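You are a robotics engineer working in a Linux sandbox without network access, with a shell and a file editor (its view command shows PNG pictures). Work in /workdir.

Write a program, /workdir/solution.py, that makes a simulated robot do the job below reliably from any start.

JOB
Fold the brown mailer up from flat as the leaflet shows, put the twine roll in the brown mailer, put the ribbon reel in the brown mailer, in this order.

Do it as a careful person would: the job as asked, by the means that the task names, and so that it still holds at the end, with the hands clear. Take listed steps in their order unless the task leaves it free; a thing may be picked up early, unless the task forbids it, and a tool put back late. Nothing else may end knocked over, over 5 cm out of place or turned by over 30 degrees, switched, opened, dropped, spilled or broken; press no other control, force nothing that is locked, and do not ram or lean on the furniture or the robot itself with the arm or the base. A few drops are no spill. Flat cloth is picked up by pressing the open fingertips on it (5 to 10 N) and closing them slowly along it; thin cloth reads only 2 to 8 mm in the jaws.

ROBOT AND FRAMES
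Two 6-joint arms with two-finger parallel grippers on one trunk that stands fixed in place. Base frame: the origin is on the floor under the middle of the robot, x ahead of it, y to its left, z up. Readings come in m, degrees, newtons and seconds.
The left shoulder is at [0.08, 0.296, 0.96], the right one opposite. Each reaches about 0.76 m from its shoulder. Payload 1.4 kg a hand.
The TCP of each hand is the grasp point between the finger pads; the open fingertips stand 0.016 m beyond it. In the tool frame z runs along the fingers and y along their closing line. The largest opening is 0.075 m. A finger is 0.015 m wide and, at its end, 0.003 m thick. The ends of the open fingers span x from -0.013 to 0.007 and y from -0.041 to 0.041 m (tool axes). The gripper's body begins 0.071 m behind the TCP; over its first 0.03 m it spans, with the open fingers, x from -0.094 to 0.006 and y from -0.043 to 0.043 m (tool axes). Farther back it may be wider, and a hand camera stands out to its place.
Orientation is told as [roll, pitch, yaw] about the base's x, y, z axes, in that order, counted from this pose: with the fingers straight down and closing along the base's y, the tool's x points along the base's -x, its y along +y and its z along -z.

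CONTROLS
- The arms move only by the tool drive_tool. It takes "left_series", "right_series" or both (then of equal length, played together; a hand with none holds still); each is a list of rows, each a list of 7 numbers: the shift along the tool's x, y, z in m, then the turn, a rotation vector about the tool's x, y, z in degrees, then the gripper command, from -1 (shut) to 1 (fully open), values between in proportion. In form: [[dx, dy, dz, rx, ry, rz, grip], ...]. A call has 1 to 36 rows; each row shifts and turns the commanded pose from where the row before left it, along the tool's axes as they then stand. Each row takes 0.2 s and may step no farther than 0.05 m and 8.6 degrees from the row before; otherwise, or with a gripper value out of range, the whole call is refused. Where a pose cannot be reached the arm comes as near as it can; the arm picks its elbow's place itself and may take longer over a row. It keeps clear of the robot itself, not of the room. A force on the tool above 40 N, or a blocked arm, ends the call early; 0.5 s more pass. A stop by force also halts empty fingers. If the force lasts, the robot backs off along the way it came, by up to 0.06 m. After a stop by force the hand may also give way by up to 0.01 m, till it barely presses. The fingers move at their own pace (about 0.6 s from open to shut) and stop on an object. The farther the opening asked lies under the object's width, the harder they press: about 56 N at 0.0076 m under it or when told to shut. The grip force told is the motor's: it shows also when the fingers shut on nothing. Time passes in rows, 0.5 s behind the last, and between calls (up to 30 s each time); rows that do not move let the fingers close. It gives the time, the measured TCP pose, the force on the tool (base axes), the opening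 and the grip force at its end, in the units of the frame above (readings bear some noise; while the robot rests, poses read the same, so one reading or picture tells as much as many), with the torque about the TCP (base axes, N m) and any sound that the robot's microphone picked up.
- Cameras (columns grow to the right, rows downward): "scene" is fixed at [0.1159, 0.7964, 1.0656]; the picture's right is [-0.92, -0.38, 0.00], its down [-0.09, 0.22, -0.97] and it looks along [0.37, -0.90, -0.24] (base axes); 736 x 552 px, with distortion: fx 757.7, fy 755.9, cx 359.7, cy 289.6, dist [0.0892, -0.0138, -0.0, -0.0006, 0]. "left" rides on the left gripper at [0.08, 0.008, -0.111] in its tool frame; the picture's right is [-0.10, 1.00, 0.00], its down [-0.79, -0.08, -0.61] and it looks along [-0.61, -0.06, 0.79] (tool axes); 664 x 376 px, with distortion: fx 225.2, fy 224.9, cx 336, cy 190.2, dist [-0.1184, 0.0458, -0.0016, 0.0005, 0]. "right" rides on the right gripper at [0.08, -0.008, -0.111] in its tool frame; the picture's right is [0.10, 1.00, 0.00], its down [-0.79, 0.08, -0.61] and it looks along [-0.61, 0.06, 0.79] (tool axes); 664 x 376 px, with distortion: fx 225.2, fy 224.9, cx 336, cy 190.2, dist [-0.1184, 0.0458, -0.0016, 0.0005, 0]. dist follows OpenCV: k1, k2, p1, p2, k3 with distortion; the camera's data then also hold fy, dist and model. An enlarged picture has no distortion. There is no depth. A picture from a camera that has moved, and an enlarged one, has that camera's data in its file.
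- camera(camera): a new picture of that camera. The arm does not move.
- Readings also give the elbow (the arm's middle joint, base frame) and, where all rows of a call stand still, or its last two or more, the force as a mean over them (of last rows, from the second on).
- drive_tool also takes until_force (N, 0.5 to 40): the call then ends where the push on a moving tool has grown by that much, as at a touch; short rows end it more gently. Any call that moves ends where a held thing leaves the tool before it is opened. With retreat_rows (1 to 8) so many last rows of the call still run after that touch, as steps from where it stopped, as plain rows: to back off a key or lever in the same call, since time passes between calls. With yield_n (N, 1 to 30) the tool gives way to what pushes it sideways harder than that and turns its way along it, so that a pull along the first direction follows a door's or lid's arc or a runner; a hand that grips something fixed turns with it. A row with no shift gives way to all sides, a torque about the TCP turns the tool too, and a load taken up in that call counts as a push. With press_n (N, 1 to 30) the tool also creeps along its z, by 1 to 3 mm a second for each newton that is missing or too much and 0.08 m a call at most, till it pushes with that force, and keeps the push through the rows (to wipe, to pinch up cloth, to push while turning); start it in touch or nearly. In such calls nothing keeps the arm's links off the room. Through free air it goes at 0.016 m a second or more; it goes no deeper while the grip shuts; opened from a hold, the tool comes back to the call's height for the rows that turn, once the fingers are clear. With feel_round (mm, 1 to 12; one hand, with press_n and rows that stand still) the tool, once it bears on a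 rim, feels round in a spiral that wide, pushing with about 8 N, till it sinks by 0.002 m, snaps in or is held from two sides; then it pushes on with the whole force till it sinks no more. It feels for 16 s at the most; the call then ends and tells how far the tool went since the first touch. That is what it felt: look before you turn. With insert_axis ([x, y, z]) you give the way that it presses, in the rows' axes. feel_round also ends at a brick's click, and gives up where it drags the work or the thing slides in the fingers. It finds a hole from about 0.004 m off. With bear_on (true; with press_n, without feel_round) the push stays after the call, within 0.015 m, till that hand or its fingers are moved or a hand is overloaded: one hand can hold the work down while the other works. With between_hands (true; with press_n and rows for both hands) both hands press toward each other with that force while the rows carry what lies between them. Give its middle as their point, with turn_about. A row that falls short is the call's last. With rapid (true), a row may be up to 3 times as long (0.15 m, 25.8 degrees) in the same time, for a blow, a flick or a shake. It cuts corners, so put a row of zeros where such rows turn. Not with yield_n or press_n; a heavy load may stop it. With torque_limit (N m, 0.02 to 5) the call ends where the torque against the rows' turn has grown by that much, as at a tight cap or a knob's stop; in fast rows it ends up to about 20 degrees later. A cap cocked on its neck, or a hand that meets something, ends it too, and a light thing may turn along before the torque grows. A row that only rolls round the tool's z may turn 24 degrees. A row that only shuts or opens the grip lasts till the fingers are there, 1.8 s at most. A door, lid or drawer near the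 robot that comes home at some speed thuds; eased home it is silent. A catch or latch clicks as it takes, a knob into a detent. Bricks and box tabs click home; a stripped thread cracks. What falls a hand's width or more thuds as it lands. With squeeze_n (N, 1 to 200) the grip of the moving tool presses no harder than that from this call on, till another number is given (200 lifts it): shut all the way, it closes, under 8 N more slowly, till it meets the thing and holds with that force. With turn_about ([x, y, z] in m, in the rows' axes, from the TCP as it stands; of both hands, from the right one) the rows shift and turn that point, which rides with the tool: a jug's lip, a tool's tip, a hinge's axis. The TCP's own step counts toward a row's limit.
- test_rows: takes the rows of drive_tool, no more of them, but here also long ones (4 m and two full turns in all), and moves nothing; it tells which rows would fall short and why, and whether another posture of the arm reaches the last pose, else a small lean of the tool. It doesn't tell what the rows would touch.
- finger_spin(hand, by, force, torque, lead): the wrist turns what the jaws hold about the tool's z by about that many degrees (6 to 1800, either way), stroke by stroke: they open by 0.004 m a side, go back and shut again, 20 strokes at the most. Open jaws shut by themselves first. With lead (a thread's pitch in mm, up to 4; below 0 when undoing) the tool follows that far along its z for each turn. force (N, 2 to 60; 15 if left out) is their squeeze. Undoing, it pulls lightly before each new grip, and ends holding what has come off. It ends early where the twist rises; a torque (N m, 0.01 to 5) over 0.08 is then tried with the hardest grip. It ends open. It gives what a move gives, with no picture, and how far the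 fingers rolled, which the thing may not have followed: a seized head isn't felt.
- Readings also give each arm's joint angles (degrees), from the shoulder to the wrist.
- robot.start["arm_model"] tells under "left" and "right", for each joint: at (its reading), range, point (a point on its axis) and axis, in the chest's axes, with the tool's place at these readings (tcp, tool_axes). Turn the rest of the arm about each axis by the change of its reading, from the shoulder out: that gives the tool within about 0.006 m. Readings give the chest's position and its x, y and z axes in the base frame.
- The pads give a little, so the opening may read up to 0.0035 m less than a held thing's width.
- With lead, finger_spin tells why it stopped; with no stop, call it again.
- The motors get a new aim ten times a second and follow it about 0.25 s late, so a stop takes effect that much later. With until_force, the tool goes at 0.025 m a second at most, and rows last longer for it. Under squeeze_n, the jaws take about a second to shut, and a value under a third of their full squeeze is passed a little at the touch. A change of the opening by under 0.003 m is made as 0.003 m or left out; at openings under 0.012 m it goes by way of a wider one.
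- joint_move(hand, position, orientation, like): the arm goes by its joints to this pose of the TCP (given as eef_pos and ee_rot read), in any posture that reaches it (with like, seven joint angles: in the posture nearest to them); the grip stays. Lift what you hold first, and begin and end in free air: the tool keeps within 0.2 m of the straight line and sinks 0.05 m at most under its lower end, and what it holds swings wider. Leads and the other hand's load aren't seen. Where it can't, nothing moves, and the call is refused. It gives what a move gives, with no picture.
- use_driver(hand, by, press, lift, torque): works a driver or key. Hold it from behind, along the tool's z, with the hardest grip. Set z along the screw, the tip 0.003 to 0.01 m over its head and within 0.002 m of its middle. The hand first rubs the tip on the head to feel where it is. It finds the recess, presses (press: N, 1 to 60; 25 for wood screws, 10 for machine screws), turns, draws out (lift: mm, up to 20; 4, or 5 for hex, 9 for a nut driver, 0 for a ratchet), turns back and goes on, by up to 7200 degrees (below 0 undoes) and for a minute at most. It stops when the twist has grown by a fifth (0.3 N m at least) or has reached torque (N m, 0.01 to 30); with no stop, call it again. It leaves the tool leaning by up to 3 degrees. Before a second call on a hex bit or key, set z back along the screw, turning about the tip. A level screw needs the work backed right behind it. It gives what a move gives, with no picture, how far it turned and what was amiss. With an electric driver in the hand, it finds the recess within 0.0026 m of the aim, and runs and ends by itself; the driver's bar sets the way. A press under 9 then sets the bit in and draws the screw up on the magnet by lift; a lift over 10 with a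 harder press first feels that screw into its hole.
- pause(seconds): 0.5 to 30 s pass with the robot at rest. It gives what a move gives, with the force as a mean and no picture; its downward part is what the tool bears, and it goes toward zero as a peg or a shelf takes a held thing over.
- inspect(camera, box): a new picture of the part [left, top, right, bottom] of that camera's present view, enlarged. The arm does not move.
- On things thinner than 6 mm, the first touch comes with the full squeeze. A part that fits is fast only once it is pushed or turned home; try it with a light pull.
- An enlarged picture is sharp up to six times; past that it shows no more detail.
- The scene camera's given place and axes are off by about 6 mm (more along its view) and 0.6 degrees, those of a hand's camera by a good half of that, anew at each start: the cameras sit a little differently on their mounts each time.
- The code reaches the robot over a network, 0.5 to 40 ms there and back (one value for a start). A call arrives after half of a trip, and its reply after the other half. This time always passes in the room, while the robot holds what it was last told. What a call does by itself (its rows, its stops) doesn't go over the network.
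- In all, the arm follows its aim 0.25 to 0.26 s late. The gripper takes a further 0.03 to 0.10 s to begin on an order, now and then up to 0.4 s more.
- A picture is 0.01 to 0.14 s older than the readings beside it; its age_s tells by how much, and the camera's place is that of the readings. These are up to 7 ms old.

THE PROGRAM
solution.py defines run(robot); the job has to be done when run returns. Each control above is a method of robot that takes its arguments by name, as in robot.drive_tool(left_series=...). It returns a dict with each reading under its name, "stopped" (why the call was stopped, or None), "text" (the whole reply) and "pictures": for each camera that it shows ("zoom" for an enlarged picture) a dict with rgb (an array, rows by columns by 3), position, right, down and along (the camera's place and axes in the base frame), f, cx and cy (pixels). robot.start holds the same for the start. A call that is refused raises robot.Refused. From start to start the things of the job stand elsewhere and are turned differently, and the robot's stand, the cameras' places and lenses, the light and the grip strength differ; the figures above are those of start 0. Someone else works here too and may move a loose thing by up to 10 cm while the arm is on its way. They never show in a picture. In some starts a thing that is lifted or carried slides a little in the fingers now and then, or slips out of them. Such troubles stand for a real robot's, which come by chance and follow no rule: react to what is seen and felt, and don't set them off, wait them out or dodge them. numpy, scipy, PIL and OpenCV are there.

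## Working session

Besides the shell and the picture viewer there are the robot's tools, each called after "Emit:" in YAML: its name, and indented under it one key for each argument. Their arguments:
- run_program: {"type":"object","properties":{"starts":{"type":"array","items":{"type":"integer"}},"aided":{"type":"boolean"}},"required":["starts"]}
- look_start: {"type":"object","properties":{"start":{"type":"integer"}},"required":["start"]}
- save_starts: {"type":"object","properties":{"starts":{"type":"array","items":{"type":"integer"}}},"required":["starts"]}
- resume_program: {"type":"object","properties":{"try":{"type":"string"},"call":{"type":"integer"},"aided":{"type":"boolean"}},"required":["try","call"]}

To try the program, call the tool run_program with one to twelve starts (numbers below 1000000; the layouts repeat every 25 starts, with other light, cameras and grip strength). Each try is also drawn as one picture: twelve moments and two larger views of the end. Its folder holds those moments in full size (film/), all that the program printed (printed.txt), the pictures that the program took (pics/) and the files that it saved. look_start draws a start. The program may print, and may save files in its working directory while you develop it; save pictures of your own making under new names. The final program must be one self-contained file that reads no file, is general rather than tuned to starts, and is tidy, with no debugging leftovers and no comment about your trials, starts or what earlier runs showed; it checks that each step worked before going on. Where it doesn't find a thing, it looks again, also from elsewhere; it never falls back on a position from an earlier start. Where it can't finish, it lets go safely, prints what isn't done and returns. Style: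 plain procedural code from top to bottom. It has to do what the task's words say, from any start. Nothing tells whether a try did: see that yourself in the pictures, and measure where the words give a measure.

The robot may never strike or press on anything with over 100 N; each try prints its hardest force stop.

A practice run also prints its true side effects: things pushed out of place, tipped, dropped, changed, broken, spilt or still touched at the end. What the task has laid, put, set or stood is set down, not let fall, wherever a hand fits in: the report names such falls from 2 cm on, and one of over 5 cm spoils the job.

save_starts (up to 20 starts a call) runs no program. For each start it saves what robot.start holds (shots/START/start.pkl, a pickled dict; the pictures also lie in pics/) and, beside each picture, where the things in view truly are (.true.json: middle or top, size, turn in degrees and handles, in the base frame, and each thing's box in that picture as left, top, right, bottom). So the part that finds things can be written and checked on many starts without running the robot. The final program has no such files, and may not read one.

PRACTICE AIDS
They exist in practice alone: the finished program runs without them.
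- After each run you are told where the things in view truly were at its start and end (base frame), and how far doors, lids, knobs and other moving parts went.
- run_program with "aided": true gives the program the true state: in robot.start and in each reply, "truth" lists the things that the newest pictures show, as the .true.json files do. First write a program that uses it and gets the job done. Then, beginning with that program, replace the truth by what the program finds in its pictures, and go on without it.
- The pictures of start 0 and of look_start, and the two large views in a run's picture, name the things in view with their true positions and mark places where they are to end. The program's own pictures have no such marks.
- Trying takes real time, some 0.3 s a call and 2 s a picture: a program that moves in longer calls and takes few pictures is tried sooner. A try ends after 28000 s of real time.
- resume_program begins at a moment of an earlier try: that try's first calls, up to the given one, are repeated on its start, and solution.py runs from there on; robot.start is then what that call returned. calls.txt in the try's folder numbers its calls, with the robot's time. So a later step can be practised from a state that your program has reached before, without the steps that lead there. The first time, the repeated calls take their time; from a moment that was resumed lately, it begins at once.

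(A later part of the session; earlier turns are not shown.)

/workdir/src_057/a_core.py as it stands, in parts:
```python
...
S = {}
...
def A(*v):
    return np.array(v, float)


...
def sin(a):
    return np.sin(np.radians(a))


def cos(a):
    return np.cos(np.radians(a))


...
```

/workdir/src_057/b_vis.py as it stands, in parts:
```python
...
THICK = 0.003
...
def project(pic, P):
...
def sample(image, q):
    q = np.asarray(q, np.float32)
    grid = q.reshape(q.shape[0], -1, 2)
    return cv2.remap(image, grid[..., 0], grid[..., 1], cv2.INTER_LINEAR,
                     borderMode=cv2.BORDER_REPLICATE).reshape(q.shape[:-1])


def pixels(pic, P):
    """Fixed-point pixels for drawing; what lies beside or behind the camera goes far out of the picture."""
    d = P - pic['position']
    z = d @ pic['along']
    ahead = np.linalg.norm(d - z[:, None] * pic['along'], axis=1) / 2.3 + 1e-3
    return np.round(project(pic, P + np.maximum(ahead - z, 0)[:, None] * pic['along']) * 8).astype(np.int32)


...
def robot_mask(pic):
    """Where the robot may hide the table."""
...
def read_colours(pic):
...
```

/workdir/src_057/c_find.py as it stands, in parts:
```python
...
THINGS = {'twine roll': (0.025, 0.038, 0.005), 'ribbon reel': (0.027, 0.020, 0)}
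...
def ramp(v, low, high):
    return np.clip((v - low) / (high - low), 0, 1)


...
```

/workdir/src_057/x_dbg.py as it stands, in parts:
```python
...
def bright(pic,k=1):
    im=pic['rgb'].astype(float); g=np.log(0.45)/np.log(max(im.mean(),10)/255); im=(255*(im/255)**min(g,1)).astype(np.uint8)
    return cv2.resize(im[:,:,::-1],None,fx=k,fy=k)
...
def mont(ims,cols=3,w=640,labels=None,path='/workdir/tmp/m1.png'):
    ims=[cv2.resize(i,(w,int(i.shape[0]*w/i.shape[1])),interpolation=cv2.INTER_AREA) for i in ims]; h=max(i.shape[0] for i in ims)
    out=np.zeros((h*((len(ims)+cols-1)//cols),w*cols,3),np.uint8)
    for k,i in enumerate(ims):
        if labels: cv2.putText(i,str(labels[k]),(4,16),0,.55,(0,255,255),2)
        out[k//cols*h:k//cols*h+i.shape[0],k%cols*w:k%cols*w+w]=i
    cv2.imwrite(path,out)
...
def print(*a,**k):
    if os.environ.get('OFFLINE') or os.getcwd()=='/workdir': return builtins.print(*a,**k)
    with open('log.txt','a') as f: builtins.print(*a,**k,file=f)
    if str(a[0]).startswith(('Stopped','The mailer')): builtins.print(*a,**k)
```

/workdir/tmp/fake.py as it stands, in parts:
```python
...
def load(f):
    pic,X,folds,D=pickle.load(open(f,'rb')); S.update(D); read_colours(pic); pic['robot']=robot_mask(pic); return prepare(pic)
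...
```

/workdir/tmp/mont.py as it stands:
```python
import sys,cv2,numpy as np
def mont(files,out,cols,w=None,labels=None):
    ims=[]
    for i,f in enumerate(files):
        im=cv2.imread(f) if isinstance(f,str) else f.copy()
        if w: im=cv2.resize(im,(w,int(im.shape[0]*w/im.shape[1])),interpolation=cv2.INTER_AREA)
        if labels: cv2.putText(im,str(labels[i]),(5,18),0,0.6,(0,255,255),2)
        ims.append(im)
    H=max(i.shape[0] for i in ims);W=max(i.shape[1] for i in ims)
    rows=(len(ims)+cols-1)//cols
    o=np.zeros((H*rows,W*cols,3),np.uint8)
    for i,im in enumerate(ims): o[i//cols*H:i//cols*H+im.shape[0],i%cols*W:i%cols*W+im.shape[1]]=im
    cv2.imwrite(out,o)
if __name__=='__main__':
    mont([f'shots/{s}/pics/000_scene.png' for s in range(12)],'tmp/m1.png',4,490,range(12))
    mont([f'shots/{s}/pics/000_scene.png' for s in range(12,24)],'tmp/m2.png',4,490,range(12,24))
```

```bash
cd /workdir; cat src/c_find.py; cat tmp/t72.py; cat tmp/lg.sh; cat tmp/ed.py; cat tmp/L.py; cat mk.sh; ls dev
```

```text
# ---------------------------------------------------------------- the table and the two things

THINGS = {'twine roll': (0.025, 0.038, 0.005), 'ribbon reel': (0.027, 0.020, 0)}
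OVERVIEWS = ((0.33, 0.28, -4), (0.36, 0.28, 28), (0.42, 0.12, 5), (0.42, 0.4, 15))


def ramp(v, low, high):
    return np.clip((v - low) / (high - low), 0, 1)


def prepare(pic):
    """Mark what the robot and the mailer cover in a picture."""
    mailer = silhouette(pic, panels(S['X'], S['folds']))
    pic['covered'] = np.maximum(pic['robot'], cv2.dilate(mailer, np.ones((7, 7))))
    return pic


def likeness(pic, name, places, gap):
    """From 0 to 1, how much the picture looks as if the thing stood at each of the places."""
    radius, height, rounding = THINGS[name]
    rim = A(*[(cos(a), sin(a), 0) for a in range(0, 360, 20)])
    foot = np.c_[places, np.full(len(places), TABLE)][:, None]
    behind = np.sum((pic['position'] - foot) * rim, 2) < radius
    level = foot + A(0, 0, 1) * np.where(behind, height - rounding, rounding)[..., None]
    points = np.stack([level + (radius - gap) * rim, level + (radius + gap) * rim,
                       foot + A(0, 0, height) + 0.45 * radius * rim], 1)
    q = project(pic, points.reshape(-1, 3)).reshape(*points.shape[:3], 2)
    seen = in_view(pic, points.reshape(-1, 3), 2).reshape(q.shape[:3]) & (sample(pic['covered'], q) < 0.5)
    red, yellow, light = (sample(pic[k], q).transpose(1, 0, 2) for k in ('red', 'yellow', 'light'))
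    light = np.log(light + 3)
    contrast = np.sqrt((red[0] - red[1]) ** 2 + (yellow[0] - yellow[1]) ** 2 + 0.04 * (light[0] - light[1]) ** 2)
    outline = ramp(contrast, 0.03, 0.1) * ramp(red[1], 0.04, 0) * ramp(yellow[1], 0.25, 0.18)
    if name == 'twine roll':
        top = ramp(red[2] + yellow[2], 0.15, 0.27) * ramp(red[2], 0.35, 0.28) * ramp(red[2], 0.03, 0.08)
    else:
        top = ramp(light[2] - np.median(light[1], 1)[:, None], -0.05, 0.15) * ramp(red[2], -0.025, 0)
        top *= ramp(yellow[2], 0.2, 0.15) * ramp(yellow[2], 0, 0.035)
    return np.prod([np.mean(valid * score, 1) / np.maximum(np.mean(valid, 1), 0.75)
                    for valid, score in ((seen[:, 0] & seen[:, 1], outline), (seen[:, 2], top))], 0)


def spot(pic, name, near=None):
    """How well the thing is seen, and where on the table."""
    places = GRID[::2, ::2].reshape(-1, 2)
    places = places[(np.abs(places[:, 0] - 0.48) < 0.3) & (np.abs(places[:, 1]) < 0.56)]
    if near is not None:
        places = places[np.linalg.norm(places - near, axis=1) < 0.15]
    coarse = likeness(pic, name, places, 0.008)
    steps = np.arange(-0.012, 0.0121, 0.001)
    around = places[np.argmax(coarse)] + np.stack(np.meshgrid(steps, steps), 2).reshape(-1, 2)
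    fine = likeness(pic, name, around, 0.004)
    return (coarse.max() + fine.max()) / 2, np.average(around, 0, np.maximum(fine - 0.85 * fine.max(), 0) + 1e-9)


def overview(h, x, y, lean):
    approach(h, (A(x, -SIDE[h] * y, 1), stance(0, 0, lean), 0))
    return prepare(look(h))


def find_thing(name, pics=()):
    """Note where a thing stands, looking from more and more places until it is plainly seen."""
    found = [spot(pic, name) for pic in pics]
    for view in OVERVIEWS[2 if pics else 0:]:
        for h in HANDS if name == 'twine roll' else HANDS[::-1]:
            if not any(score > 0.8 for score, _ in found):
                found.append(spot(overview(h, *view), name))
                retire(h)
    score, place = max(found, key=lambda sighting: sighting[0])
    print('found', name, np.round([f[0] for f in found], 2), place * 1000, titem(name))  # DEV
    S['at'][name] = place
    return score > 0.6


def area(shapes):
    """The cells of the grid under these outlines."""
    mask = np.zeros(GRID.shape[:2], np.uint8)
    for shape in shapes:
        cv2.fillPoly(mask, [np.round((shape[:, 1::-1] - GRID[0, 0, ::-1]) / CELL * 8).astype(np.int32)], 1, shift=3)
    return mask > 0


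def cell(places):
    index = np.round((places[..., :2] - GRID[0, 0]) / CELL).astype(int)
    return tuple(np.clip(index, 0, A(*GRID.shape[:2]).astype(int) - 1).T)


def footprint(X, folds):
    return [BLANK[name]['loops'][0] @ R.T + t for name, (R, t) in panels(X, folds).items()]


def distance_to(cells):
    return cv2.distanceTransform((~cells).astype(np.uint8), cv2.DIST_L2, 5) * CELL


def table_colours(pics):
    """The colours of the table's plane as most pictures show them, its brightness being 1."""
    views = []
    for pic in pics:
        covered, seen = from_above(pic, pic['covered'], 0)
        layers = np.array([from_above(pic, pic[k], 0)[0] for k in ('red', 'yellow', 'light')])
        seen &= covered < 0.5
        middle = seen & (np.abs(GRID[..., 0] - 0.48) < 0.14) & (np.abs(GRID[..., 1]) < 0.27)
        if middle.any():
            layers[2] /= np.median(layers[2][middle])
            views.append(np.where(seen, layers, np.inf))
    views = np.sort(views, 0)
    return np.take_along_axis(views, np.maximum(np.isfinite(views).sum(0) - 1, 0)[None] // 2, 0)[0]


def survey(pics):
    """Find the table's edges and the leaflet that stands at its back."""
    red, yellow, light = table_colours(pics)
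    x, y, seen = GRID[:, 0, 0], GRID[0, :, 1], np.isfinite(red)
    for place in S['at'].values():
        seen &= np.linalg.norm(GRID - place, axis=2) > 0.06
    foreign = seen & ((np.abs(red + 0.05) > 0.1) | (np.abs(yellow + 0.025) > 0.1))

    def share(cells, band, axis):
        return np.compress(band, cells, axis).sum(axis) / np.maximum(np.compress(band, seen, axis).sum(axis), 6)

    near = x[(x < 0.45) & (share(foreign, np.abs(y) < 0.25, 1) > 0.6)].max(initial=x[seen.any(1)][0])
    left = y[(y > 0.2) & (share(foreign, np.abs(x - near - 0.2) < 0.15, 0) > 0.7)].min(initial=0.6)
    floor = share(seen & (red > 0.3), np.abs(x - near - 0.06) < 0.04, 0) > 0.5
    right = y[(y < -0.15) & floor].max(initial=-1)
    right = right if right > -1 else min(place[1] for place in S['at'].values()) - 0.05
    white = seen & (light > 1.35) & (red + yellow > 0) & (GRID[..., 0] > near + 0.3) & (y > right) & (y < left)
    white = cv2.morphologyEx(white.astype(np.uint8), cv2.MORPH_OPEN, np.ones((2, 6))) > 0
    S['leaflet'] = np.maximum.accumulate(white, 0)
    S['edges'] = near, x[white.any(1)].min(initial=0.8), right, left


# ---------------------------------------------------------------- keeping track of the mailer

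def match(pic, X, folds):
    loose = {name: 10 for name, angle in folds.items() if angle and not name.endswith('ear')}
    return fit([pic], X, folds, loose, (10, 10, 1.5, 0.3, 0.3, 4), (16, 12, 8, 6, 4, 3, 3))


def merit(F):
    return F['hits'] * (1.5 - 0.5 / max(F['share'], 0.01))


def search_near(pic):
    """Poses within about 12 cm of the last known one whose outline covers the most card."""
    card, steps = (2 * pic['card'] - 1) * (1 - pic['robot']), np.arange(-0.12, 0.121, 0.024)
    poses = [flat_pose(S['X'][1][0] + dx, S['X'][1][1] + dy, yaw_of(S['X']) + turn)
             for dx in steps for dy in steps for turn in (-20, 0, 20)]
    return sorted(poses, key=lambda X: -np.sum(card * silhouette(pic, panels(X, S['folds']))))[:4]


def observe(h, *guesses):
    """Update the mailer's pose from a new picture, and note how its flaps are seen to stand.
    The guesses are other ways that they may stand. Tells how far it lay from where it was thought to be."""
    states = [{**S['folds'], **guess} for guess in ({}, *guesses)]
    for camera in (h, 'scene', OTHER[h]):
        pic = look(camera)
        best = max((match(pic, S['X'], folds) for folds in states), key=merit)
        if best['share'] < 0.7 and not S['pins']:
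            poses = search_near(pic) if S['folds'] else search_flat(pic, range(0, 360, 4))
            best = max([best] + [match(pic, X, folds) for X in poses for folds in states], key=merit)
        told(pic, best)  # DEV
        if best['share'] > 0.55 and best['hits'] > 40:
            moved = np.linalg.norm((best['X'][1] - S['X'][1])[:2])
            S['X'], S['seen'] = flat_pose(*best['X'][1][:2], yaw_of(best['X'])), best['folds']
            return moved
    raise Stuck('the mailer is no longer seen as it should stand')


def adopt(*flaps):
    """Take these flaps to stand as they were last seen. Gives the first one's angle."""
    S['folds'].update({flap: S['seen'][flap] for flap in flaps if flap in S['seen']})
    return S['folds'].get(flaps[0], 0)
exec(open('tmp/L.py').read())
keep=lambda p:None
for n in (38,39,40,41):
    pic,X,f,st=pickle.load(open(f'runs/056_start10/v{n:03d}.pkl','rb')); S.update(st); read_colours(pic); pic['robot']=robot_mask(pic)
    print(n,[seen_inside(pic,k) for k in THINGS])
#!/bin/bash
# lg.sh RUN FROM TO "starts" [exclude regex] [width]
for s in $4; do echo "=== $s"; sed -n "/MARK $2/,/MARK $3/p" runs/$1_start$s/log.txt | grep -v "^found\|^misfit\|MARK\|${5:-XXXX}" | sed 's/np.float64//; s/ t0//; s/|  |/|/; s/stopped in row//; s/the held thing left the tool.*/HELD/; s/  */ /g' | cut -c1-${6:-110} ; done
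def sub(path, old, new, cnt=1):
    s=open(path).read(); assert s.count(old)>=1, (path, old[:60]); open(path,'w').write(s.replace(old,new) if cnt==0 else s.replace(old,new,cnt))
def between(path, a, b, new):
    s=open(path).read(); assert a in s,(path,a); i=s.index(a); j=s.index(b,i) if b else len(s); open(path,'w').write(s[:i]+new+s[j:])
import glob as _g
for _f in sorted(_g.glob('/workdir/src/[a-x]_*.py')): exec(compile(open(_f).read(),_f,'exec'))
#!/bin/bash
cat /workdir/src/[a-x]_*.py $1 > /workdir/solution.py
aid.py
base.py
dbg.py
e1.py
e10.py
e11.py
e12.py
e13.py
e14.py
e15.py
e2.py
e3.py
e4.py
e5.py
e6.py
e7.py
e8.py
e9.py
kin.py
mot.py
vis.py
```

```bash
cd /workdir; for s in 0 19 2 4 18 7 8 9 11 12; do echo $s $(grep "inside" runs/057_start$s/log.txt | tr '\n' ';') $(ls runs/057_start$s/v*.pkl | tail -1); done; cat tmp/zm.py; nproc; free -g
```

```text
0 inside twine roll 236 9226;inside ribbon reel 792 9503; runs/057_start0/v035.pkl
19 inside twine roll 0 11036;inside twine roll 0 10235;inside twine roll 9 11010; runs/057_start19/v035.pkl
2 inside twine roll 155 10178;inside ribbon reel 956 9559; runs/057_start2/v038.pkl
4 inside twine roll 266 10111;inside ribbon reel 561 9696; runs/057_start4/v042.pkl
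18 inside twine roll 0 11292;inside twine roll 0 10581;inside twine roll 0 11356; runs/057_start18/v035.pkl
7 inside twine roll 135 9921;inside ribbon reel 825 9166; runs/057_start7/v040.pkl
8 inside twine roll 0 9112;inside twine roll 0 8573;inside twine roll 0 9230; runs/057_start8/v037.pkl
9 inside twine roll 206 9503;inside ribbon reel 832 8720; runs/057_start9/v034.pkl
11 inside twine roll 146 9763;inside ribbon reel 1085 10706; runs/057_start11/v038.pkl
12 inside twine roll 42 8865;inside twine roll 29 8286;inside twine roll 98 8971;inside ribbon reel 1048 10264; runs/057_start12/v040.pkl
import sys,glob,cv2,numpy as np
sys.path.insert(0,'/workdir/tmp')
from mont import mont
run=sys.argv[1] if len(sys.argv)>1 and sys.argv[1]!='-' else sorted(glob.glob('/workdir/runs/*'),key=lambda s:int(s.split('/')[-1].split('_')[0]))[-1]
if not run.startswith('/'): run=glob.glob(f'/workdir/runs/{run}*')[0]
pat=sys.argv[2] if len(sys.argv)>2 else '*'
cols=int(sys.argv[3]) if len(sys.argv)>3 else 4
w=int(sys.argv[4]) if len(sys.argv)>4 else 490
f=[x for x in sorted(glob.glob(f'{run}/pics/{pat}.png')) if '/000_' not in x] if '/' not in pat else sorted(glob.glob(f'{run}/{pat}.png'))
if len(sys.argv)>5: f=eval('f['+sys.argv[5]+']')
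ims=[]
for x in f:
    im=cv2.imread(x).astype(float); g=np.log(0.45)/np.log(max(im.mean(),10)/255); ims.append((255*(im/255)**min(g,1)).astype(np.uint8))
mont(ims,'/workdir/tmp/m1.png',cols,w,[x.split('/')[-1][:-4] for x in f]); print(run,len(f))
2
               total        used        free      shared  buff/cache   available
Mem:               3           0           3           0           0           3
Swap:              0           0           0
```

```bash
cd /workdir; cat > tmp/t75.py <<'E'
exec(open('tmp/L.py').read())
import glob
ims=[];labs=[]
for s,n in ((0,2),(19,3),(2,2),(4,2),(18,3),(7,2),(8,3),(9,2),(11,2),(12,4)):
    fs=sorted(glob.glob(f'runs/057_start{s}/v*.pkl'))
    cand=fs[-4:] if s not in (12,) else fs[-6:]
    for f in cand:
        pic,X,fo,st=pickle.load(open(f,'rb')); S.update(st)
        if pic['camera']!='left': continue
        read_colours(pic); pic['robot']=robot_mask(pic)
        R, t = S['X']
        if abs((R.T@(pic['position']-t))[0])>0.07: continue
        rim = A(*[(u, v, 54) for u in np.linspace(-76, 76, 7) for v in (-43, 0, 43)]) / 1000 @ R.T + t
        op = cv2.fillConvexPoly(np.zeros(pic['rgb'].shape[:2], np.uint8), cv2.convexHull(pixels(pic, rim)), 1, shift=3)
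        x,y,w,h=cv2.boundingRect(op); op=(op>0)&(pic['robot']<.5)
        r=pic['red'][op]
        print(s,f[-8:],np.percentile(r,[0.5,1,2,4,8,50]).round(2),np.percentile(pic['light'][op],[5,50,95]).round(), S['cast'].get('left'))
        c=bright(pic)[max(y-10,0):y+h+10,max(x-10,0):x+w+10]
        ims.append(cv2.resize(c,(400,260))); labs.append(f'{s} {f[-7:-4]}'); break
mont(ims,4,400,labs)
E
python3 tmp/t75.py
```

```text
0 v033.pkl [-0.26 -0.21 -0.14  0.09  0.17  0.21] [15. 44. 77.] (np.float32(-0.11250654), np.float32(-0.025167495))
19 v032.pkl [0.15 0.15 0.16 0.16 0.17 0.2 ] [21. 53. 89.] (np.float32(-0.0331451), np.float32(-0.00729087))
2 v036.pkl [-0.35 -0.18 -0.01  0.15  0.17  0.2 ] [19. 56. 94.] (np.float32(-0.025236756), np.float32(0.028405637))
4 v040.pkl [-0.26 -0.21 -0.15  0.03  0.19  0.24] [ 20.  57. 119.] (np.float32(-0.011486679), np.float32(0.02699706))
18 v032.pkl [0.14 0.15 0.15 0.16 0.17 0.2 ] [24. 61. 99.] (np.float32(-0.006560236), np.float32(0.009231776))
7 v038.pkl [-0.31 -0.14  0.05  0.15  0.16  0.2 ] [ 24.  69. 111.] (np.float32(-0.05497995), np.float32(-0.016950637))
8 v034.pkl [0.15 0.16 0.16 0.16 0.17 0.2 ] [25. 60. 96.] (np.float32(-0.022157818), np.float32(0.015693158))
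9 v032.pkl [-0.28 -0.2  -0.12  0.13  0.15  0.19] [18. 52. 90.] (np.float32(-0.048824936), np.float32(-0.023541957))
11 v036.pkl [-0.26 -0.17 -0.07  0.14  0.16  0.2 ] [20. 59. 96.] (np.float32(-0.03639379), np.float32(-0.030016452))
12 v036.pkl [-0.15 -0.04  0.14  0.16  0.17  0.21] [16. 43. 74.] (np.float32(-0.05637613), np.float32(-0.081231385))
```

View /workdir/tmp/m1.png

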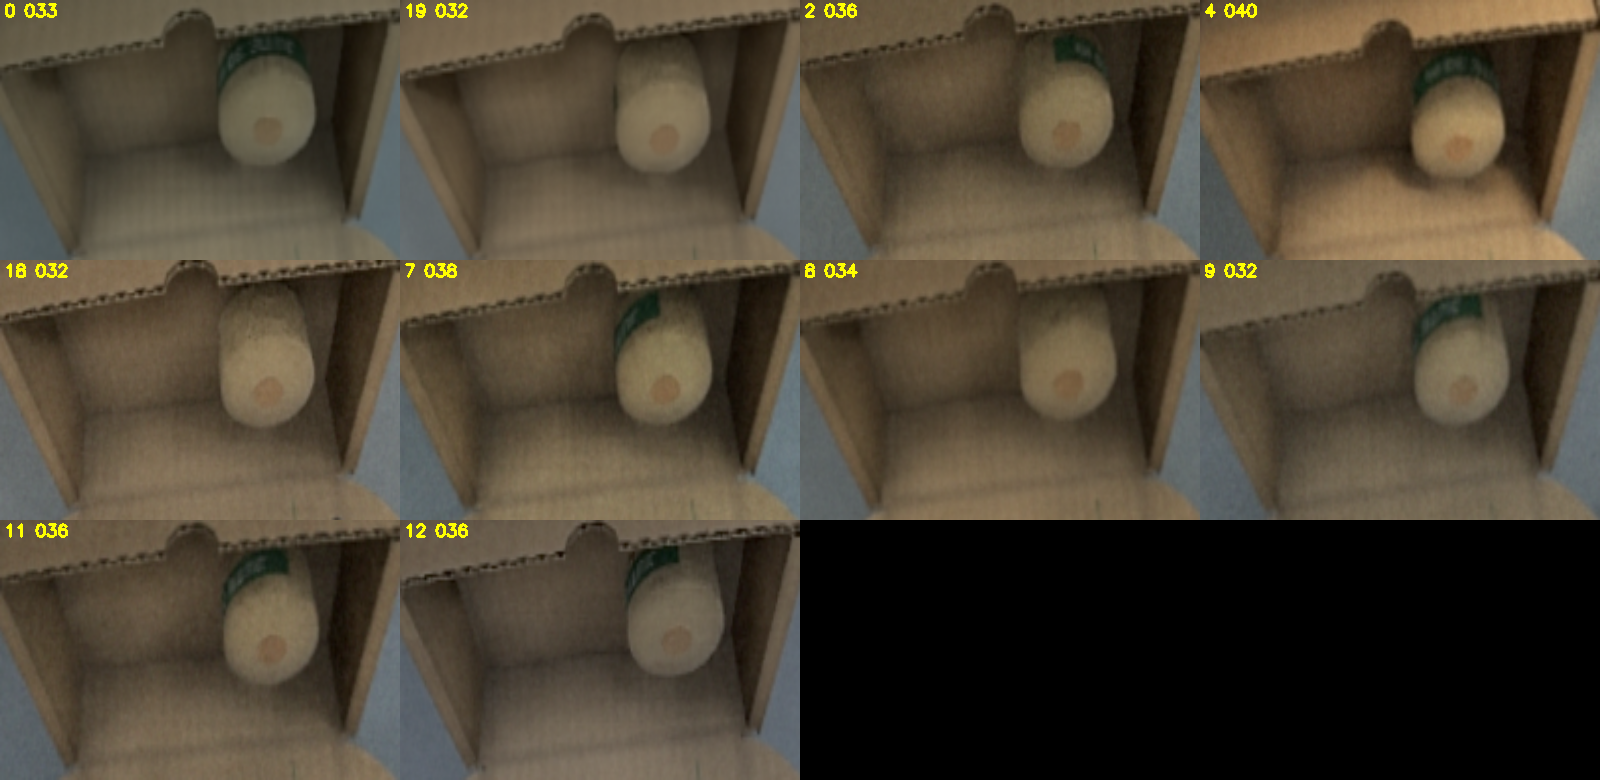

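```bash
cd /workdir; cat > tmp/t76.py <<'E'
exec(open('tmp/L.py').read())
import glob
def score(pic,name):
    radius,height,_=THINGS[name]
    R,t=S['X']
    U=np.stack(np.meshgrid(np.arange(-56,57,2),np.arange(-28,29,2)),2).reshape(-1,2)
    tops=np.c_[U/1000,np.full(len(U),height+THICK)]@R.T+t
    rim = A(*[(cos(a), sin(a), 0) for a in range(0, 360, 20)])
    P=np.stack([tops[:,None]+r*radius*rim for r in (0.12,0.5,0.75,1.2)])
    q=project(pic,P.reshape(-1,3)).reshape(4,len(U),len(rim),2)
    red=sample(pic['red'],q); light=np.log(sample(pic['light'],q)+3)
    core=np.mean(ramp(red[0].mean(1)[:,None]-red[1],0.01,0.04),1)
    edge=np.mean(ramp(light[2]-light[3],0.03,0.15),1)
    return U,core,edge,red[0].mean(1)-red[1].mean(1)
for s in (0,19,2,4,18,7,8,9,11,12):
    fs=sorted(glob.glob(f'runs/057_start{s}/v*.pkl'))
    for f in fs[-6:]:
        pic,X,fo,st=pickle.load(open(f,'rb')); S.update(st)
        read_colours(pic); pic['robot']=robot_mask(pic)
        R, t = S['X']
        c=(R.T@(pic['position']-t))*1000
        U,core,edge,raw=score(pic,'twine roll'); sc=core*edge; i=np.argmax(sc); far=np.linalg.norm(U-U[i],axis=1)>20
        print(s,f[-8:],pic['camera'],c.round(),U[i],core[i].round(2),edge[i].round(2),raw[i].round(3),'->',sc[i].round(2),'other',sc[far].max().round(2))
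E
python3 tmp/t76.py
```

```text
0 v030.pkl left [-172. -147.  179.] [56 -6] 0.44 0.76 0.074 -> 0.34 other 0.16
0 v031.pkl left [-173. -148.  178.] [56 -8] 0.44 0.74 0.08 -> 0.33 other 0.26
0 v032.pkl left [-176. -150.  177.] [ -8 -28] 0.16 0.51 0.007 -> 0.08 other 0.06
0 v033.pkl left [ -12. -179.  211.] [-36   8] 1.0 1.0 0.083 -> 1.0 other 0.29
0 v034.pkl right [ 170. -145.  178.] [-28  -4] 1.0 1.0 0.088 -> 1.0 other 0.35
0 v035.pkl right [   8. -177.  211.] [-36   6] 1.0 1.0 0.087 -> 1.0 other 0.83
19 v030.pkl left [-167. -135.  176.] [ 54 -10] 0.44 0.73 0.05 -> 0.33 other 0.15
19 v031.pkl left [-170. -134.  176.] [ 28 -12] 0.38 0.31 0.01 -> 0.12 other 0.08
19 v032.pkl left [  -6. -164.  209.] [-32  10] 1.0 1.0 0.082 -> 1.0 other 0.23
19 v033.pkl left [ -54. -166.  206.] [-36  10] 1.0 1.0 0.083 -> 1.0 other 0.22
19 v034.pkl left [  45. -166.  208.] [-36  12] 1.0 1.0 0.081 -> 1.0 other 0.21
19 v035.pkl left [-167. -134.  177.] [-36   6] 1.0 1.0 0.089 -> 1.0 other 0.27
2 v033.pkl left [-172. -143.  175.] [ 38 -12] 0.92 0.4 0.091 -> 0.37 other 0.28
2 v034.pkl left [-171. -141.  176.] [56 -2] 0.58 0.64 0.076 -> 0.37 other 0.23
2 v035.pkl left [-171. -141.  178.] [ -8 -12] 0.25 0.55 0.016 -> 0.14 other 0.12
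2 v036.pkl left [  -9. -171.  211.] [-36  10] 1.0 1.0 0.085 -> 1.0 other 0.31
2 v037.pkl right [ 171. -145.  177.] [-32   6] 1.0 1.0 0.104 -> 1.0 other 0.32
2 v038.pkl right [   8. -176.  208.] [-38  10] 1.0 1.0 0.088 -> 1.0 other 0.78
4 v037.pkl left [-168. -142.  173.] [ 54 -10] 0.44 0.71 0.065 -> 0.31 other 0.17
4 v038.pkl left [-168. -141.  174.] [ 56 -12] 0.44 0.69 0.04 -> 0.31 other 0.18
4 v039.pkl left [-167. -141.  175.] [-20 -26] 0.24 0.59 0.007 -> 0.14 other 0.13
4 v040.pkl left [  -6. -171.  207.] [-32  16] 1.0 0.96 0.099 -> 0.96 other 0.62
4 v041.pkl right [ 167. -144.  168.] [-22   4] 0.98 1.0 0.083 -> 0.98 other 0.48
4 v042.pkl right [   6. -175.  201.] [-32  10] 1.0 1.0 0.096 -> 1.0 other 0.57
18 v030.pkl left [-165. -132.  173.] [54 -8] 0.68 0.75 0.094 -> 0.51 other 0.21
18 v031.pkl left [-166. -132.  173.] [-16 -26] 0.28 0.57 0.006 -> 0.16 other 0.14
18 v032.pkl left [  -5. -163.  205.] [-38   8] 1.0 1.0 0.082 -> 1.0 other 0.18
18 v033.pkl left [ -52. -164.  203.] [-40   8] 1.0 1.0 0.072 -> 1.0 other 0.27
18 v034.pkl left [  46. -164.  206.] [-38  10] 1.0 1.0 0.084 -> 1.0 other 0.24
18 v035.pkl left [-166. -132.  172.] [-42   6] 1.0 1.0 0.085 -> 1.0 other 0.28
7 v035.pkl left [-167. -143.  172.] [54  0] 0.51 0.62 0.059 -> 0.31 other 0.18
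7 v036.pkl left [-167. -143.  174.] [54 -4] 0.52 0.66 0.077 -> 0.34 other 0.19
7 v037.pkl left [-167. -143.  175.] [-12 -14] 0.16 0.47 0.009 -> 0.08 other 0.08
7 v038.pkl left [  -4. -174.  206.] [-34   6] 1.0 1.0 0.086 -> 1.0 other 0.22
7 v039.pkl right [ 171. -148.  179.] [-32   4] 1.0 1.0 0.092 -> 1.0 other 0.45
7 v040.pkl right [   8. -179.  210.] [-36   6] 1.0 1.0 0.086 -> 1.0 other 0.87
8 v032.pkl left [-170. -148.  180.] [54 -8] 0.46 0.72 0.073 -> 0.33 other 0.17
8 v033.pkl left [-173. -148.  179.] [-14  -6] 0.38 0.37 0.02 -> 0.14 other 0.11
8 v034.pkl left [ -11. -181.  211.] [-34   4] 1.0 1.0 0.088 -> 1.0 other 0.22
8 v035.pkl left [ -58. -181.  210.] [-38   6] 1.0 1.0 0.091 -> 1.0 other 0.21
8 v036.pkl left [  41. -181.  213.] [-36   6] 1.0 1.0 0.087 -> 1.0 other 0.22
8 v037.pkl left [-171. -149.  180.] [-38   2] 1.0 1.0 0.09 -> 1.0 other 0.26
9 v029.pkl left [-166. -148.  171.] [50 -8] 0.63 0.51 0.073 -> 0.32 other 0.18
9 v030.pkl left [-164. -147.  173.] [52 -8] 0.53 0.56 0.082 -> 0.29 other 0.2
9 v031.pkl left [-166. -147.  173.] [ 2 -8] 0.29 0.41 0.015 -> 0.12 other 0.12
9 v032.pkl left [  -2. -177.  203.] [-34  10] 1.0 1.0 0.089 -> 1.0 other 0.24
9 v033.pkl right [ 174. -149.  176.] [-26   4] 1.0 1.0 0.114 -> 1.0 other 0.37
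9 v034.pkl right [  12. -184.  206.] [-40   8] 1.0 1.0 0.085 -> 1.0 other 0.83
11 v033.pkl left [-168. -146.  175.] [56 -4] 0.49 0.63 0.064 -> 0.31 other 0.22
11 v034.pkl left [-173. -142.  173.] [50 -6] 0.94 0.51 0.092 -> 0.48 other 0.16
11 v035.pkl left [-172. -144.  174.] [52 -4] 0.36 0.36 0.016 -> 0.13 other 0.12
11 v036.pkl left [  -8. -175.  207.] [-38   8] 1.0 1.0 0.096 -> 1.0 other 0.21
11 v037.pkl right [ 170. -138.  176.] [-34   4] 1.0 1.0 0.1 -> 1.0 other 0.42
11 v038.pkl right [   6. -167.  210.] [-40   6] 1.0 1.0 0.084 -> 1.0 other 0.83
12 v035.pkl left [-173. -151.  177.] [30 -8] 0.57 0.25 0.041 -> 0.14 other 0.11
12 v036.pkl left [ -12. -183.  206.] [-40   4] 1.0 1.0 0.085 -> 1.0 other 0.24
12 v037.pkl left [ -60. -184.  205.] [-42   4] 1.0 1.0 0.089 -> 1.0 other 0.2
12 v038.pkl left [  40. -183.  208.] [-40   4] 1.0 1.0 0.089 -> 1.0 other 0.2
12 v039.pkl right [ 173. -140.  174.] [-30  -6] 1.0 1.0 0.091 -> 1.0 other 0.45
12 v040.pkl right [   7. -170.  208.] [-40   2] 1.0 1.0 0.079 -> 1.0 other 0.68
```

```bash
cd /workdir; tmp/lg.sh 057 ears right "21 0" "XXXX" 130
```

```text
=== 21
 SEE26 left [428, -15] -89 d[-2,-1,-2] y0.1 236 0.97 F85/81 tuck25 B62 lid-4 ri16 li16
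 around | l:[28,88,35] f[-2,1,-1]
 on ear w2.2 | lbe89 | l:[30,85,34] f[2,-1,0]
 swung | B85 | l:[18,85,22] f[0,-1,4]
clamp w2.2 | B87 | l:[13,88,17] f[-2,0,17]
unpin | M[2,1,0] y-0 
 SEE27 right [428, -19] -89 d[2,-1,-1] y0.5 239 1.0 F85/81 tuck20 B89 lid-4 ri16 li16
 (-101, (4.435187031146181)) w36 [-101. 7.] | M[-2,1,0] y-1 
 (-96, 24) w36 [-96. 26.] | ro6 rt3 ri20 | 
 (-76, 32) w30 [-78. 31.] | ro10 rt5 ri26 | 
 deep w24.6 d-3.2 x4.0 | ro25 rt3 ri18 | 
 deep w14.0 d-0.5 x4.0 | ro28 | 
 deep w14.0 d1.0 x6.0 | 
 clamped w2.8 d4.8 | ro33 rt7 ri0 | M[-2,1,-1] y-1 r:[-9,-40,29] f[1,-3,5]
 roll 22 48 w3.1 | ro30 rt10 ri3 | r:[-8,-44,26] f[-2,4,-1]
 roll 10 45 w4.5 | ro17 rt25 ri5 | r:[-8,-49,15] f[1,0,5]
 roll 6 32 w5.9 | ro6 rt51 | r:[-9,-51,7] f[1,0,3]
 roll 5 18 w3.1 | ro-0 rt61 ri13 | r:[-9,-55,4] f[1,0,4]
 roll 4 4 w3.1 | rt73 | r:[-10,-54,4] f[-1,-1,6]
 roll 3 -8 w3.1 | rt82 ri16 | r:[-10,-53,5] f[-1,-3,6]
 roll 3 -16 w3.4 | rt87 ri20 | r:[-10,-52,5] f[-5,-5,9]
 lifted w2.8 | ro34 rt60 ri6 | M[-3,1,0] y-1 t1 r:[-8,-41,37] f[2,-2,-3]
top | rt49 ri14 | M[-3,1,0] y-1 r:[-16,-49,102] f[5,1,-2]
 SEE28 right [430, -19] -89 d[3,1,-1] y0.1 209 0.99 F84/81 tuck18 B88 lid-2 ri14 li16 ro14 rt49
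 (-62, (5.0)) w75 [-62. 8.] | ro14 | M[-3,-1,0] y-0 
 (-50, (5.0)) w75 [-50. 7.] | 
 (-44, 17) w75 [-44. 17.] | ro21 | 
 (-36, 28) w75 [-37. 28.] | ro32 | M[-3,-1,0] y-0 t1 
 (-22, 37) w75 [-23. 39.] | ro56 | 
 (-2, 39) w75 [-1. 41.] | rbe89 ro89 | 
 (-2, 38) w52 [-1. 40.] | 
 (-2, 37) w45 [-0. 36.] | ro90 rt67 ri19 | M[-3,-1,0] y-0 
 (-2, 36) w34 [-0. 36.] | rt80 ri36 | 
 (-2, 34) w27 [ 0. 38.] | rfe94 ri58 | M[-3,-1,-1] y-0 
 (-2, 25) w26 [-1. 28.] | rt78 ri74 | 
 shut 12 w14.8 | rfe92 rt74 ri95 | r:[-9,7,25] f[0,0,4]
 shut 25 w8.7 | rfe90 rt69 ri111 | r:[-8,4,25] f[0,0,4]
 shut 45 w8.7 | r:[-8,4,25] f[0,0,4]
 down 9 w9.2 | r:[-9,4,14] f[0,0,10]
 down 15 w9.2 | r:[-14,3,6] f[3,2,8]
 down 20 w9.2 | r:[-18,3,2] f[3,1,13]
 again | ro89 rt66 ri99 | M[-3,-1,0] y-0 r:[-9,8,25] f[1,1,-1]
 shut 12 w8.7 | rt70 ri111 | r:[-9,4,23] f[1,1,2]
 shut 25 w8.7 | r:[-9,4,23] f[1,1,2]
 shut 45 w8.7 | r:[-9,4,23] f[1,1,2]
 down 9 w8.7 | M[-3,-1,-1] y-0 r:[-12,5,21] f[-2,-1,15]
 down 15 w8.7 | r:[-12,4,20] f[-1,-1,20]
 down 20 w8.7 | r:[-15,2,17] f[-2,-2,24]
 again | rt66 ri99 | M[-3,-1,0] y-0 r:[-7,8,25] f[0,0,-2]
 shut 12 w9.0 | rt69 ri111 | r:[-8,4,24] f[-2,0,3]
 shut 25 w9.0 | r:[-8,4,24] f[-2,0,3]
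 shut 45 w9.0 | r:[-8,4,24] f[-2,0,3]
 down 9 w9.0 | M[-3,-1,-1] y-0 r:[-8,4,15] f[0,-2,11]
 down 15 w9.0 | r:[-13,4,6] f[3,2,10]
 down 20 w9.0 | r:[-15,3,3] f[1,1,14]
closed 0 | rfe87 ro52 rt50 ri66 | M[-3,-1,0] y-0 
 SEE29 right [430, -19] -89 d[2,0,-1] y0.2 191 0.96 F84/81 tuck18 B87 lid-0 ri67 li16 ro52 rt48
 SEE30 right [429, -18] -89 d[1,0,-1] y0.1 181 0.98 F83 tuck18 B88 lid-1 ri67 li16 ro52 rt49
 (-62, (12.0)) w75 [-61. 13.] | 
 (-50, (12.0)) w75 [-51. 14.] | 
 (-44, 17) w75 [-42. 16.] | 
 (-36, 28) w75 [-31. 32.] | 
 (-22, 37) w75 [-16. 44.] | lfe96 ro70 | 
 (-2, 39) w75 [-2. 39.] | rfe90 ro90 | 
 (-2, 38) w54 [-1. 38.] | M[-1,-1,0] y-1 t1 
 (-2, 37) w44 [-2. 34.] | ro88 | M[-2,-1,0] y-1 
 (-2, 36) w34 [-2. 34.] | ro86 rt57 ri73 | 
 (-2, 34) w26 [-1. 35.] | ro90 rt65 ri83 | 
 (-2, 25) w26 [-2. 22.] | rt69 ri89 | 
 shut 12 w8.7 | ri111 | r:[-13,3,18] f[0,1,2]
 shut 25 w8.7 | r:[-13,3,18] f[0,1,2]
 shut 45 w8.7 | r:[-13,3,18] f[0,1,2]
 down 9 w8.7 | M[-2,-1,-1] y-1 r:[-14,3,15] f[-2,-1,14]
 down 15 w8.7 | r:[-15,2,14] f[-3,-2,19]
 down 20 w8.7 | r:[-17,0,13] f[-2,-1,24]
 again | rt67 ri97 | M[-2,-1,0] y-1 r:[-7,7,25] f[0,1,-2]
 shut 12 w9.0 | rt69 ri111 | r:[-8,4,23] f[-2,0,3]
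 shut 25 w9.0 | r:[-8,4,23] f[-2,0,3]
 shut 45 w9.0 | r:[-8,4,23] f[-2,0,3]
 down 9 w9.2 | rt70 | M[-2,-1,-1] y-1 r:[-8,3,14] f[0,0,10]
 down 15 w9.2 | ri109 | r:[-14,3,4] f[6,2,7]
 down 20 w9.2 | r:[-15,2,2] f[4,1,14]
 again | rt66 ri98 | M[-2,-1,0] y-1 r:[-7,8,24] f[0,1,0]
 shut 12 w8.7 | rt69 ri111 | r:[-8,3,23] f[-1,0,2]
 shut 25 w8.7 | r:[-8,3,23] f[-1,0,2]
 shut 45 w8.7 | r:[-8,3,23] f[-1,0,2]
 down 9 w8.7 | M[-2,-1,-1] y-1 r:[-10,3,21] f[-1,-2,15]
 down 15 w8.7 | r:[-10,3,19] f[-3,-1,21]
 down 20 w8.7 | r:[-14,0,15] f[-2,0,25]
closed 0 | rfe87 ro52 rt50 ri66 | M[-2,-1,0] y-1 
 SEE31 right [429, -17] -89 d[2,1,-1] y0.7 197 0.99 F84 tuck18 B88 lid-1 ri66 li16 ro52 rt47
unpin | B74 tuck16 lfe95 lbe84 | M[-3,0,-1] y0 
Stopped, because the tab of the right wall is not in its slot. Not done: fold the mailer, put the twine roll in the mailer, put th
=== 0
 SEE25 left [469, 5] -92 d[-2,0,-1] y-0.4 227 0.99 F83 tuck20 B65/61 lid-7 ri16 li20
 around | M[2,0,-1] y0 l:[28,84,38] f[-3,2,0]
 on ear w2.0 | lbe90 | l:[30,84,37] f[-1,1,0]
 swung | B84 | l:[17,85,27] f[-1,1,6]
clamp w2.0 | l:[11,83,19] f[-2,0,18]
unpin | 
 SEE26 right [466, 2] -92 d[2,-3,-2] y-0.1 221 0.97 F83 tuck27 B85 lid-4 ri16 li19
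 (-101, (4.4823538836122925)) w36 [-103. 7.] | M[-2,3,0] y0 
 (-96, 24) w36 [-98. 24.] | ro5 rt3 ri21 | M[-2,4,0] y0 
 (-76, 32) w31 [-79. 29.] | ro9 rt6 ri27 | M[-3,3,0] y0 
 deep w23.0 d-1.3 x4.0 | B85 lbe92 ro20 rt4 ri19 | M[-6,0,0] y-3 
 deep w14.6 d1.2 x4.0 | ro22 | 
 deep w14.6 d1.3 x4.6 | 
 clamped w2.8 d3.7 | ro20 rt9 ri14 | M[-7,-1,0] y-4 r:[-9,-46,21] f[0,-1,0]
 roll 22 48 w2.8 | ro18 rt11 | r:[-7,-49,19] f[4,5,0]
 roll 10 45 w3.1 | ro8 rt23 ri16 | r:[-8,-52,7] f[1,4,2]
 roll 6 32 w3.1 | ro1 rt41 | M[-7,-2,-1] y-4 r:[-10,-51,1] f[6,2,0]
 roll 5 18 w3.1 | rt56 | r:[-11,-50,1] f[0,1,5]
 roll 4 4 w3.1 | rt70 | r:[-11,-49,2] f[-1,0,5]
 roll 3 -8 w3.1 | rt81 | r:[-10,-48,2] f[-1,1,6]
 roll 3 -16 w3.4 | rt88 | M[-7,-1,-1] y-4 r:[-9,-48,2] f[-6,-3,8]
 lifted w2.8 | ro31 rt58 ri8 | M[-5,1,1] y-2 t1 r:[-2,-40,34] f[2,0,-4]
top | rt50 ri15 | M[-5,1,0] y-2 r:[-13,-49,98] f[0,0,-3]
 SEE27 right [465, 5] -94 d[3,-1,-2] y-0.4 221 0.96 F83 tuck26 B87 lid-4 ri16 li19 ro12 rt51
 (-62, (5.0)) w75 [-64. 6.] | B87 ro12 | M[-3,1,0] y0 
 (-50, (5.0)) w75 [-51. 5.] | M[-3,2,0] y0 
 (-44, 17) w75 [-45. 14.] | ro18 | M[-3,1,0] y0 
 (-36, 28) w75 [-39. 25.] | ro30 | M[-3,1,1] y0 t1 
 (-22, 37) w75 [-22. 38.] | rbe86 ro55 | M[-4,0,2] y-1 t2 
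 (-2, 39) w75 [-0. 39.] | lbe95 rbe89 ro84 | M[-6,-2,0] y-3 
 (-2, 38) w60 [-2. 37.] | lbe97 ro80 | M[-8,-5,0] y-5 
 (-2, 37) w45 [ 0. 37.] | rt66 ri22 | M[-9,-5,0] y-6 
 (-2, 36) w36 [ 1. 40.] | rfe105 ro84 rt77 ri29 | 
 (-2, 34) w27 [ 5. 49.] | rfe117 ro90 rt67 ri45 | M[-8,-5,-1] y-5 
 (-2, 25) w27 [ 4. 48.] | rbe91 ri47 | 
 shut 12 w16.5 | rfe90 rbe89 ro89 rt90 ri73 | r:[4,10,32] f[3,3,2]
 shut 25 w15.4 | rt85 ri79 | r:[4,11,32] f[0,1,4]
 shut 45 w12.6 | ro90 rt75 ri94 | M[-8,-4,-1] y-5 r:[3,11,33] f[0,1,5]
 down 9 w13.7 | rt73 ri98 | r:[3,10,26] f[-3,-1,14]
 down 15 w13.7 | r:[0,10,21] f[1,0,15]
CUT 5 (right hand): the arm was blocked; the commanded pose []
 down 20 w9.8 | lbe94 rt70 ri110 | M[-6,-3,0] y-4 r:[-1,10,4] f[0,1,0]
 again | ri106 | M[-7,-5,0] y-5 r:[-15,6,20] f[2,0,-4]
 shut 12 w10.6 | B88 ri110 | M[-7,-5,-1] y-5 r:[-16,8,19] f[2,2,2]
 shut 25 w10.6 | r:[-16,8,19] f[2,2,2]
 shut 45 w10.6 | r:[-16,8,19] f[2,2,2]
 down 9 w10.6 | rt73 ri107 | M[-6,-5,-1] y-4 r:[-16,7,16] f[1,1,12]
 down 15 w10.6 | rt74 ri106 | r:[-19,6,8] f[2,2,13]
 down 20 w10.9 | rt77 ri104 | r:[-24,4,-1] f[4,4,14]
 again | rt73 ri106 | M[-6,-5,0] y-4 r:[-20,5,17] f[0,2,-3]
 shut 12 w10.1 | M[-5,-4,0] y-4 r:[-19,8,16] f[1,2,0]
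 shut 25 w10.1 | r:[-19,8,16] f[1,2,0]
 shut 45 w10.1 | r:[-19,8,16] f[1,2,0]
 down 9 w10.4 | M[-5,-4,-1] y-3 r:[-20,6,13] f[-1,0,10]
 down 15 w10.4 | rt76 | r:[-23,5,6] f[3,3,12]
 down 20 w10.4 | ri104 | r:[-27,4,-1] f[2,2,15]
closed 0 | M[-5,-4,0] y-3 
 SEE28 right [460, 7] -98 d[3,-1,-2] y-0.5 175 0.94 F82 tuck25 B89 lid-4/-1 ri95 li19 ro91 rt85/75
 on top | lfe92 ri102 | M[-3,2,-1] y1 r:[-8,19,56] f[-3,-2,2]
 seat 8 | r:[-9,17,51] f[0,0,9]
 seat 16 | rt79 ri100 | r:[-13,16,48] f[0,-1,16]
seated | M[-3,2,0] y1 
clamp wall w8.7 | ri102 | M[-3,1,-1] y1 r:[-6,2,15] f[-2,-1,19]
unpin | lbe88 | M[-3,1,0] y1 
```

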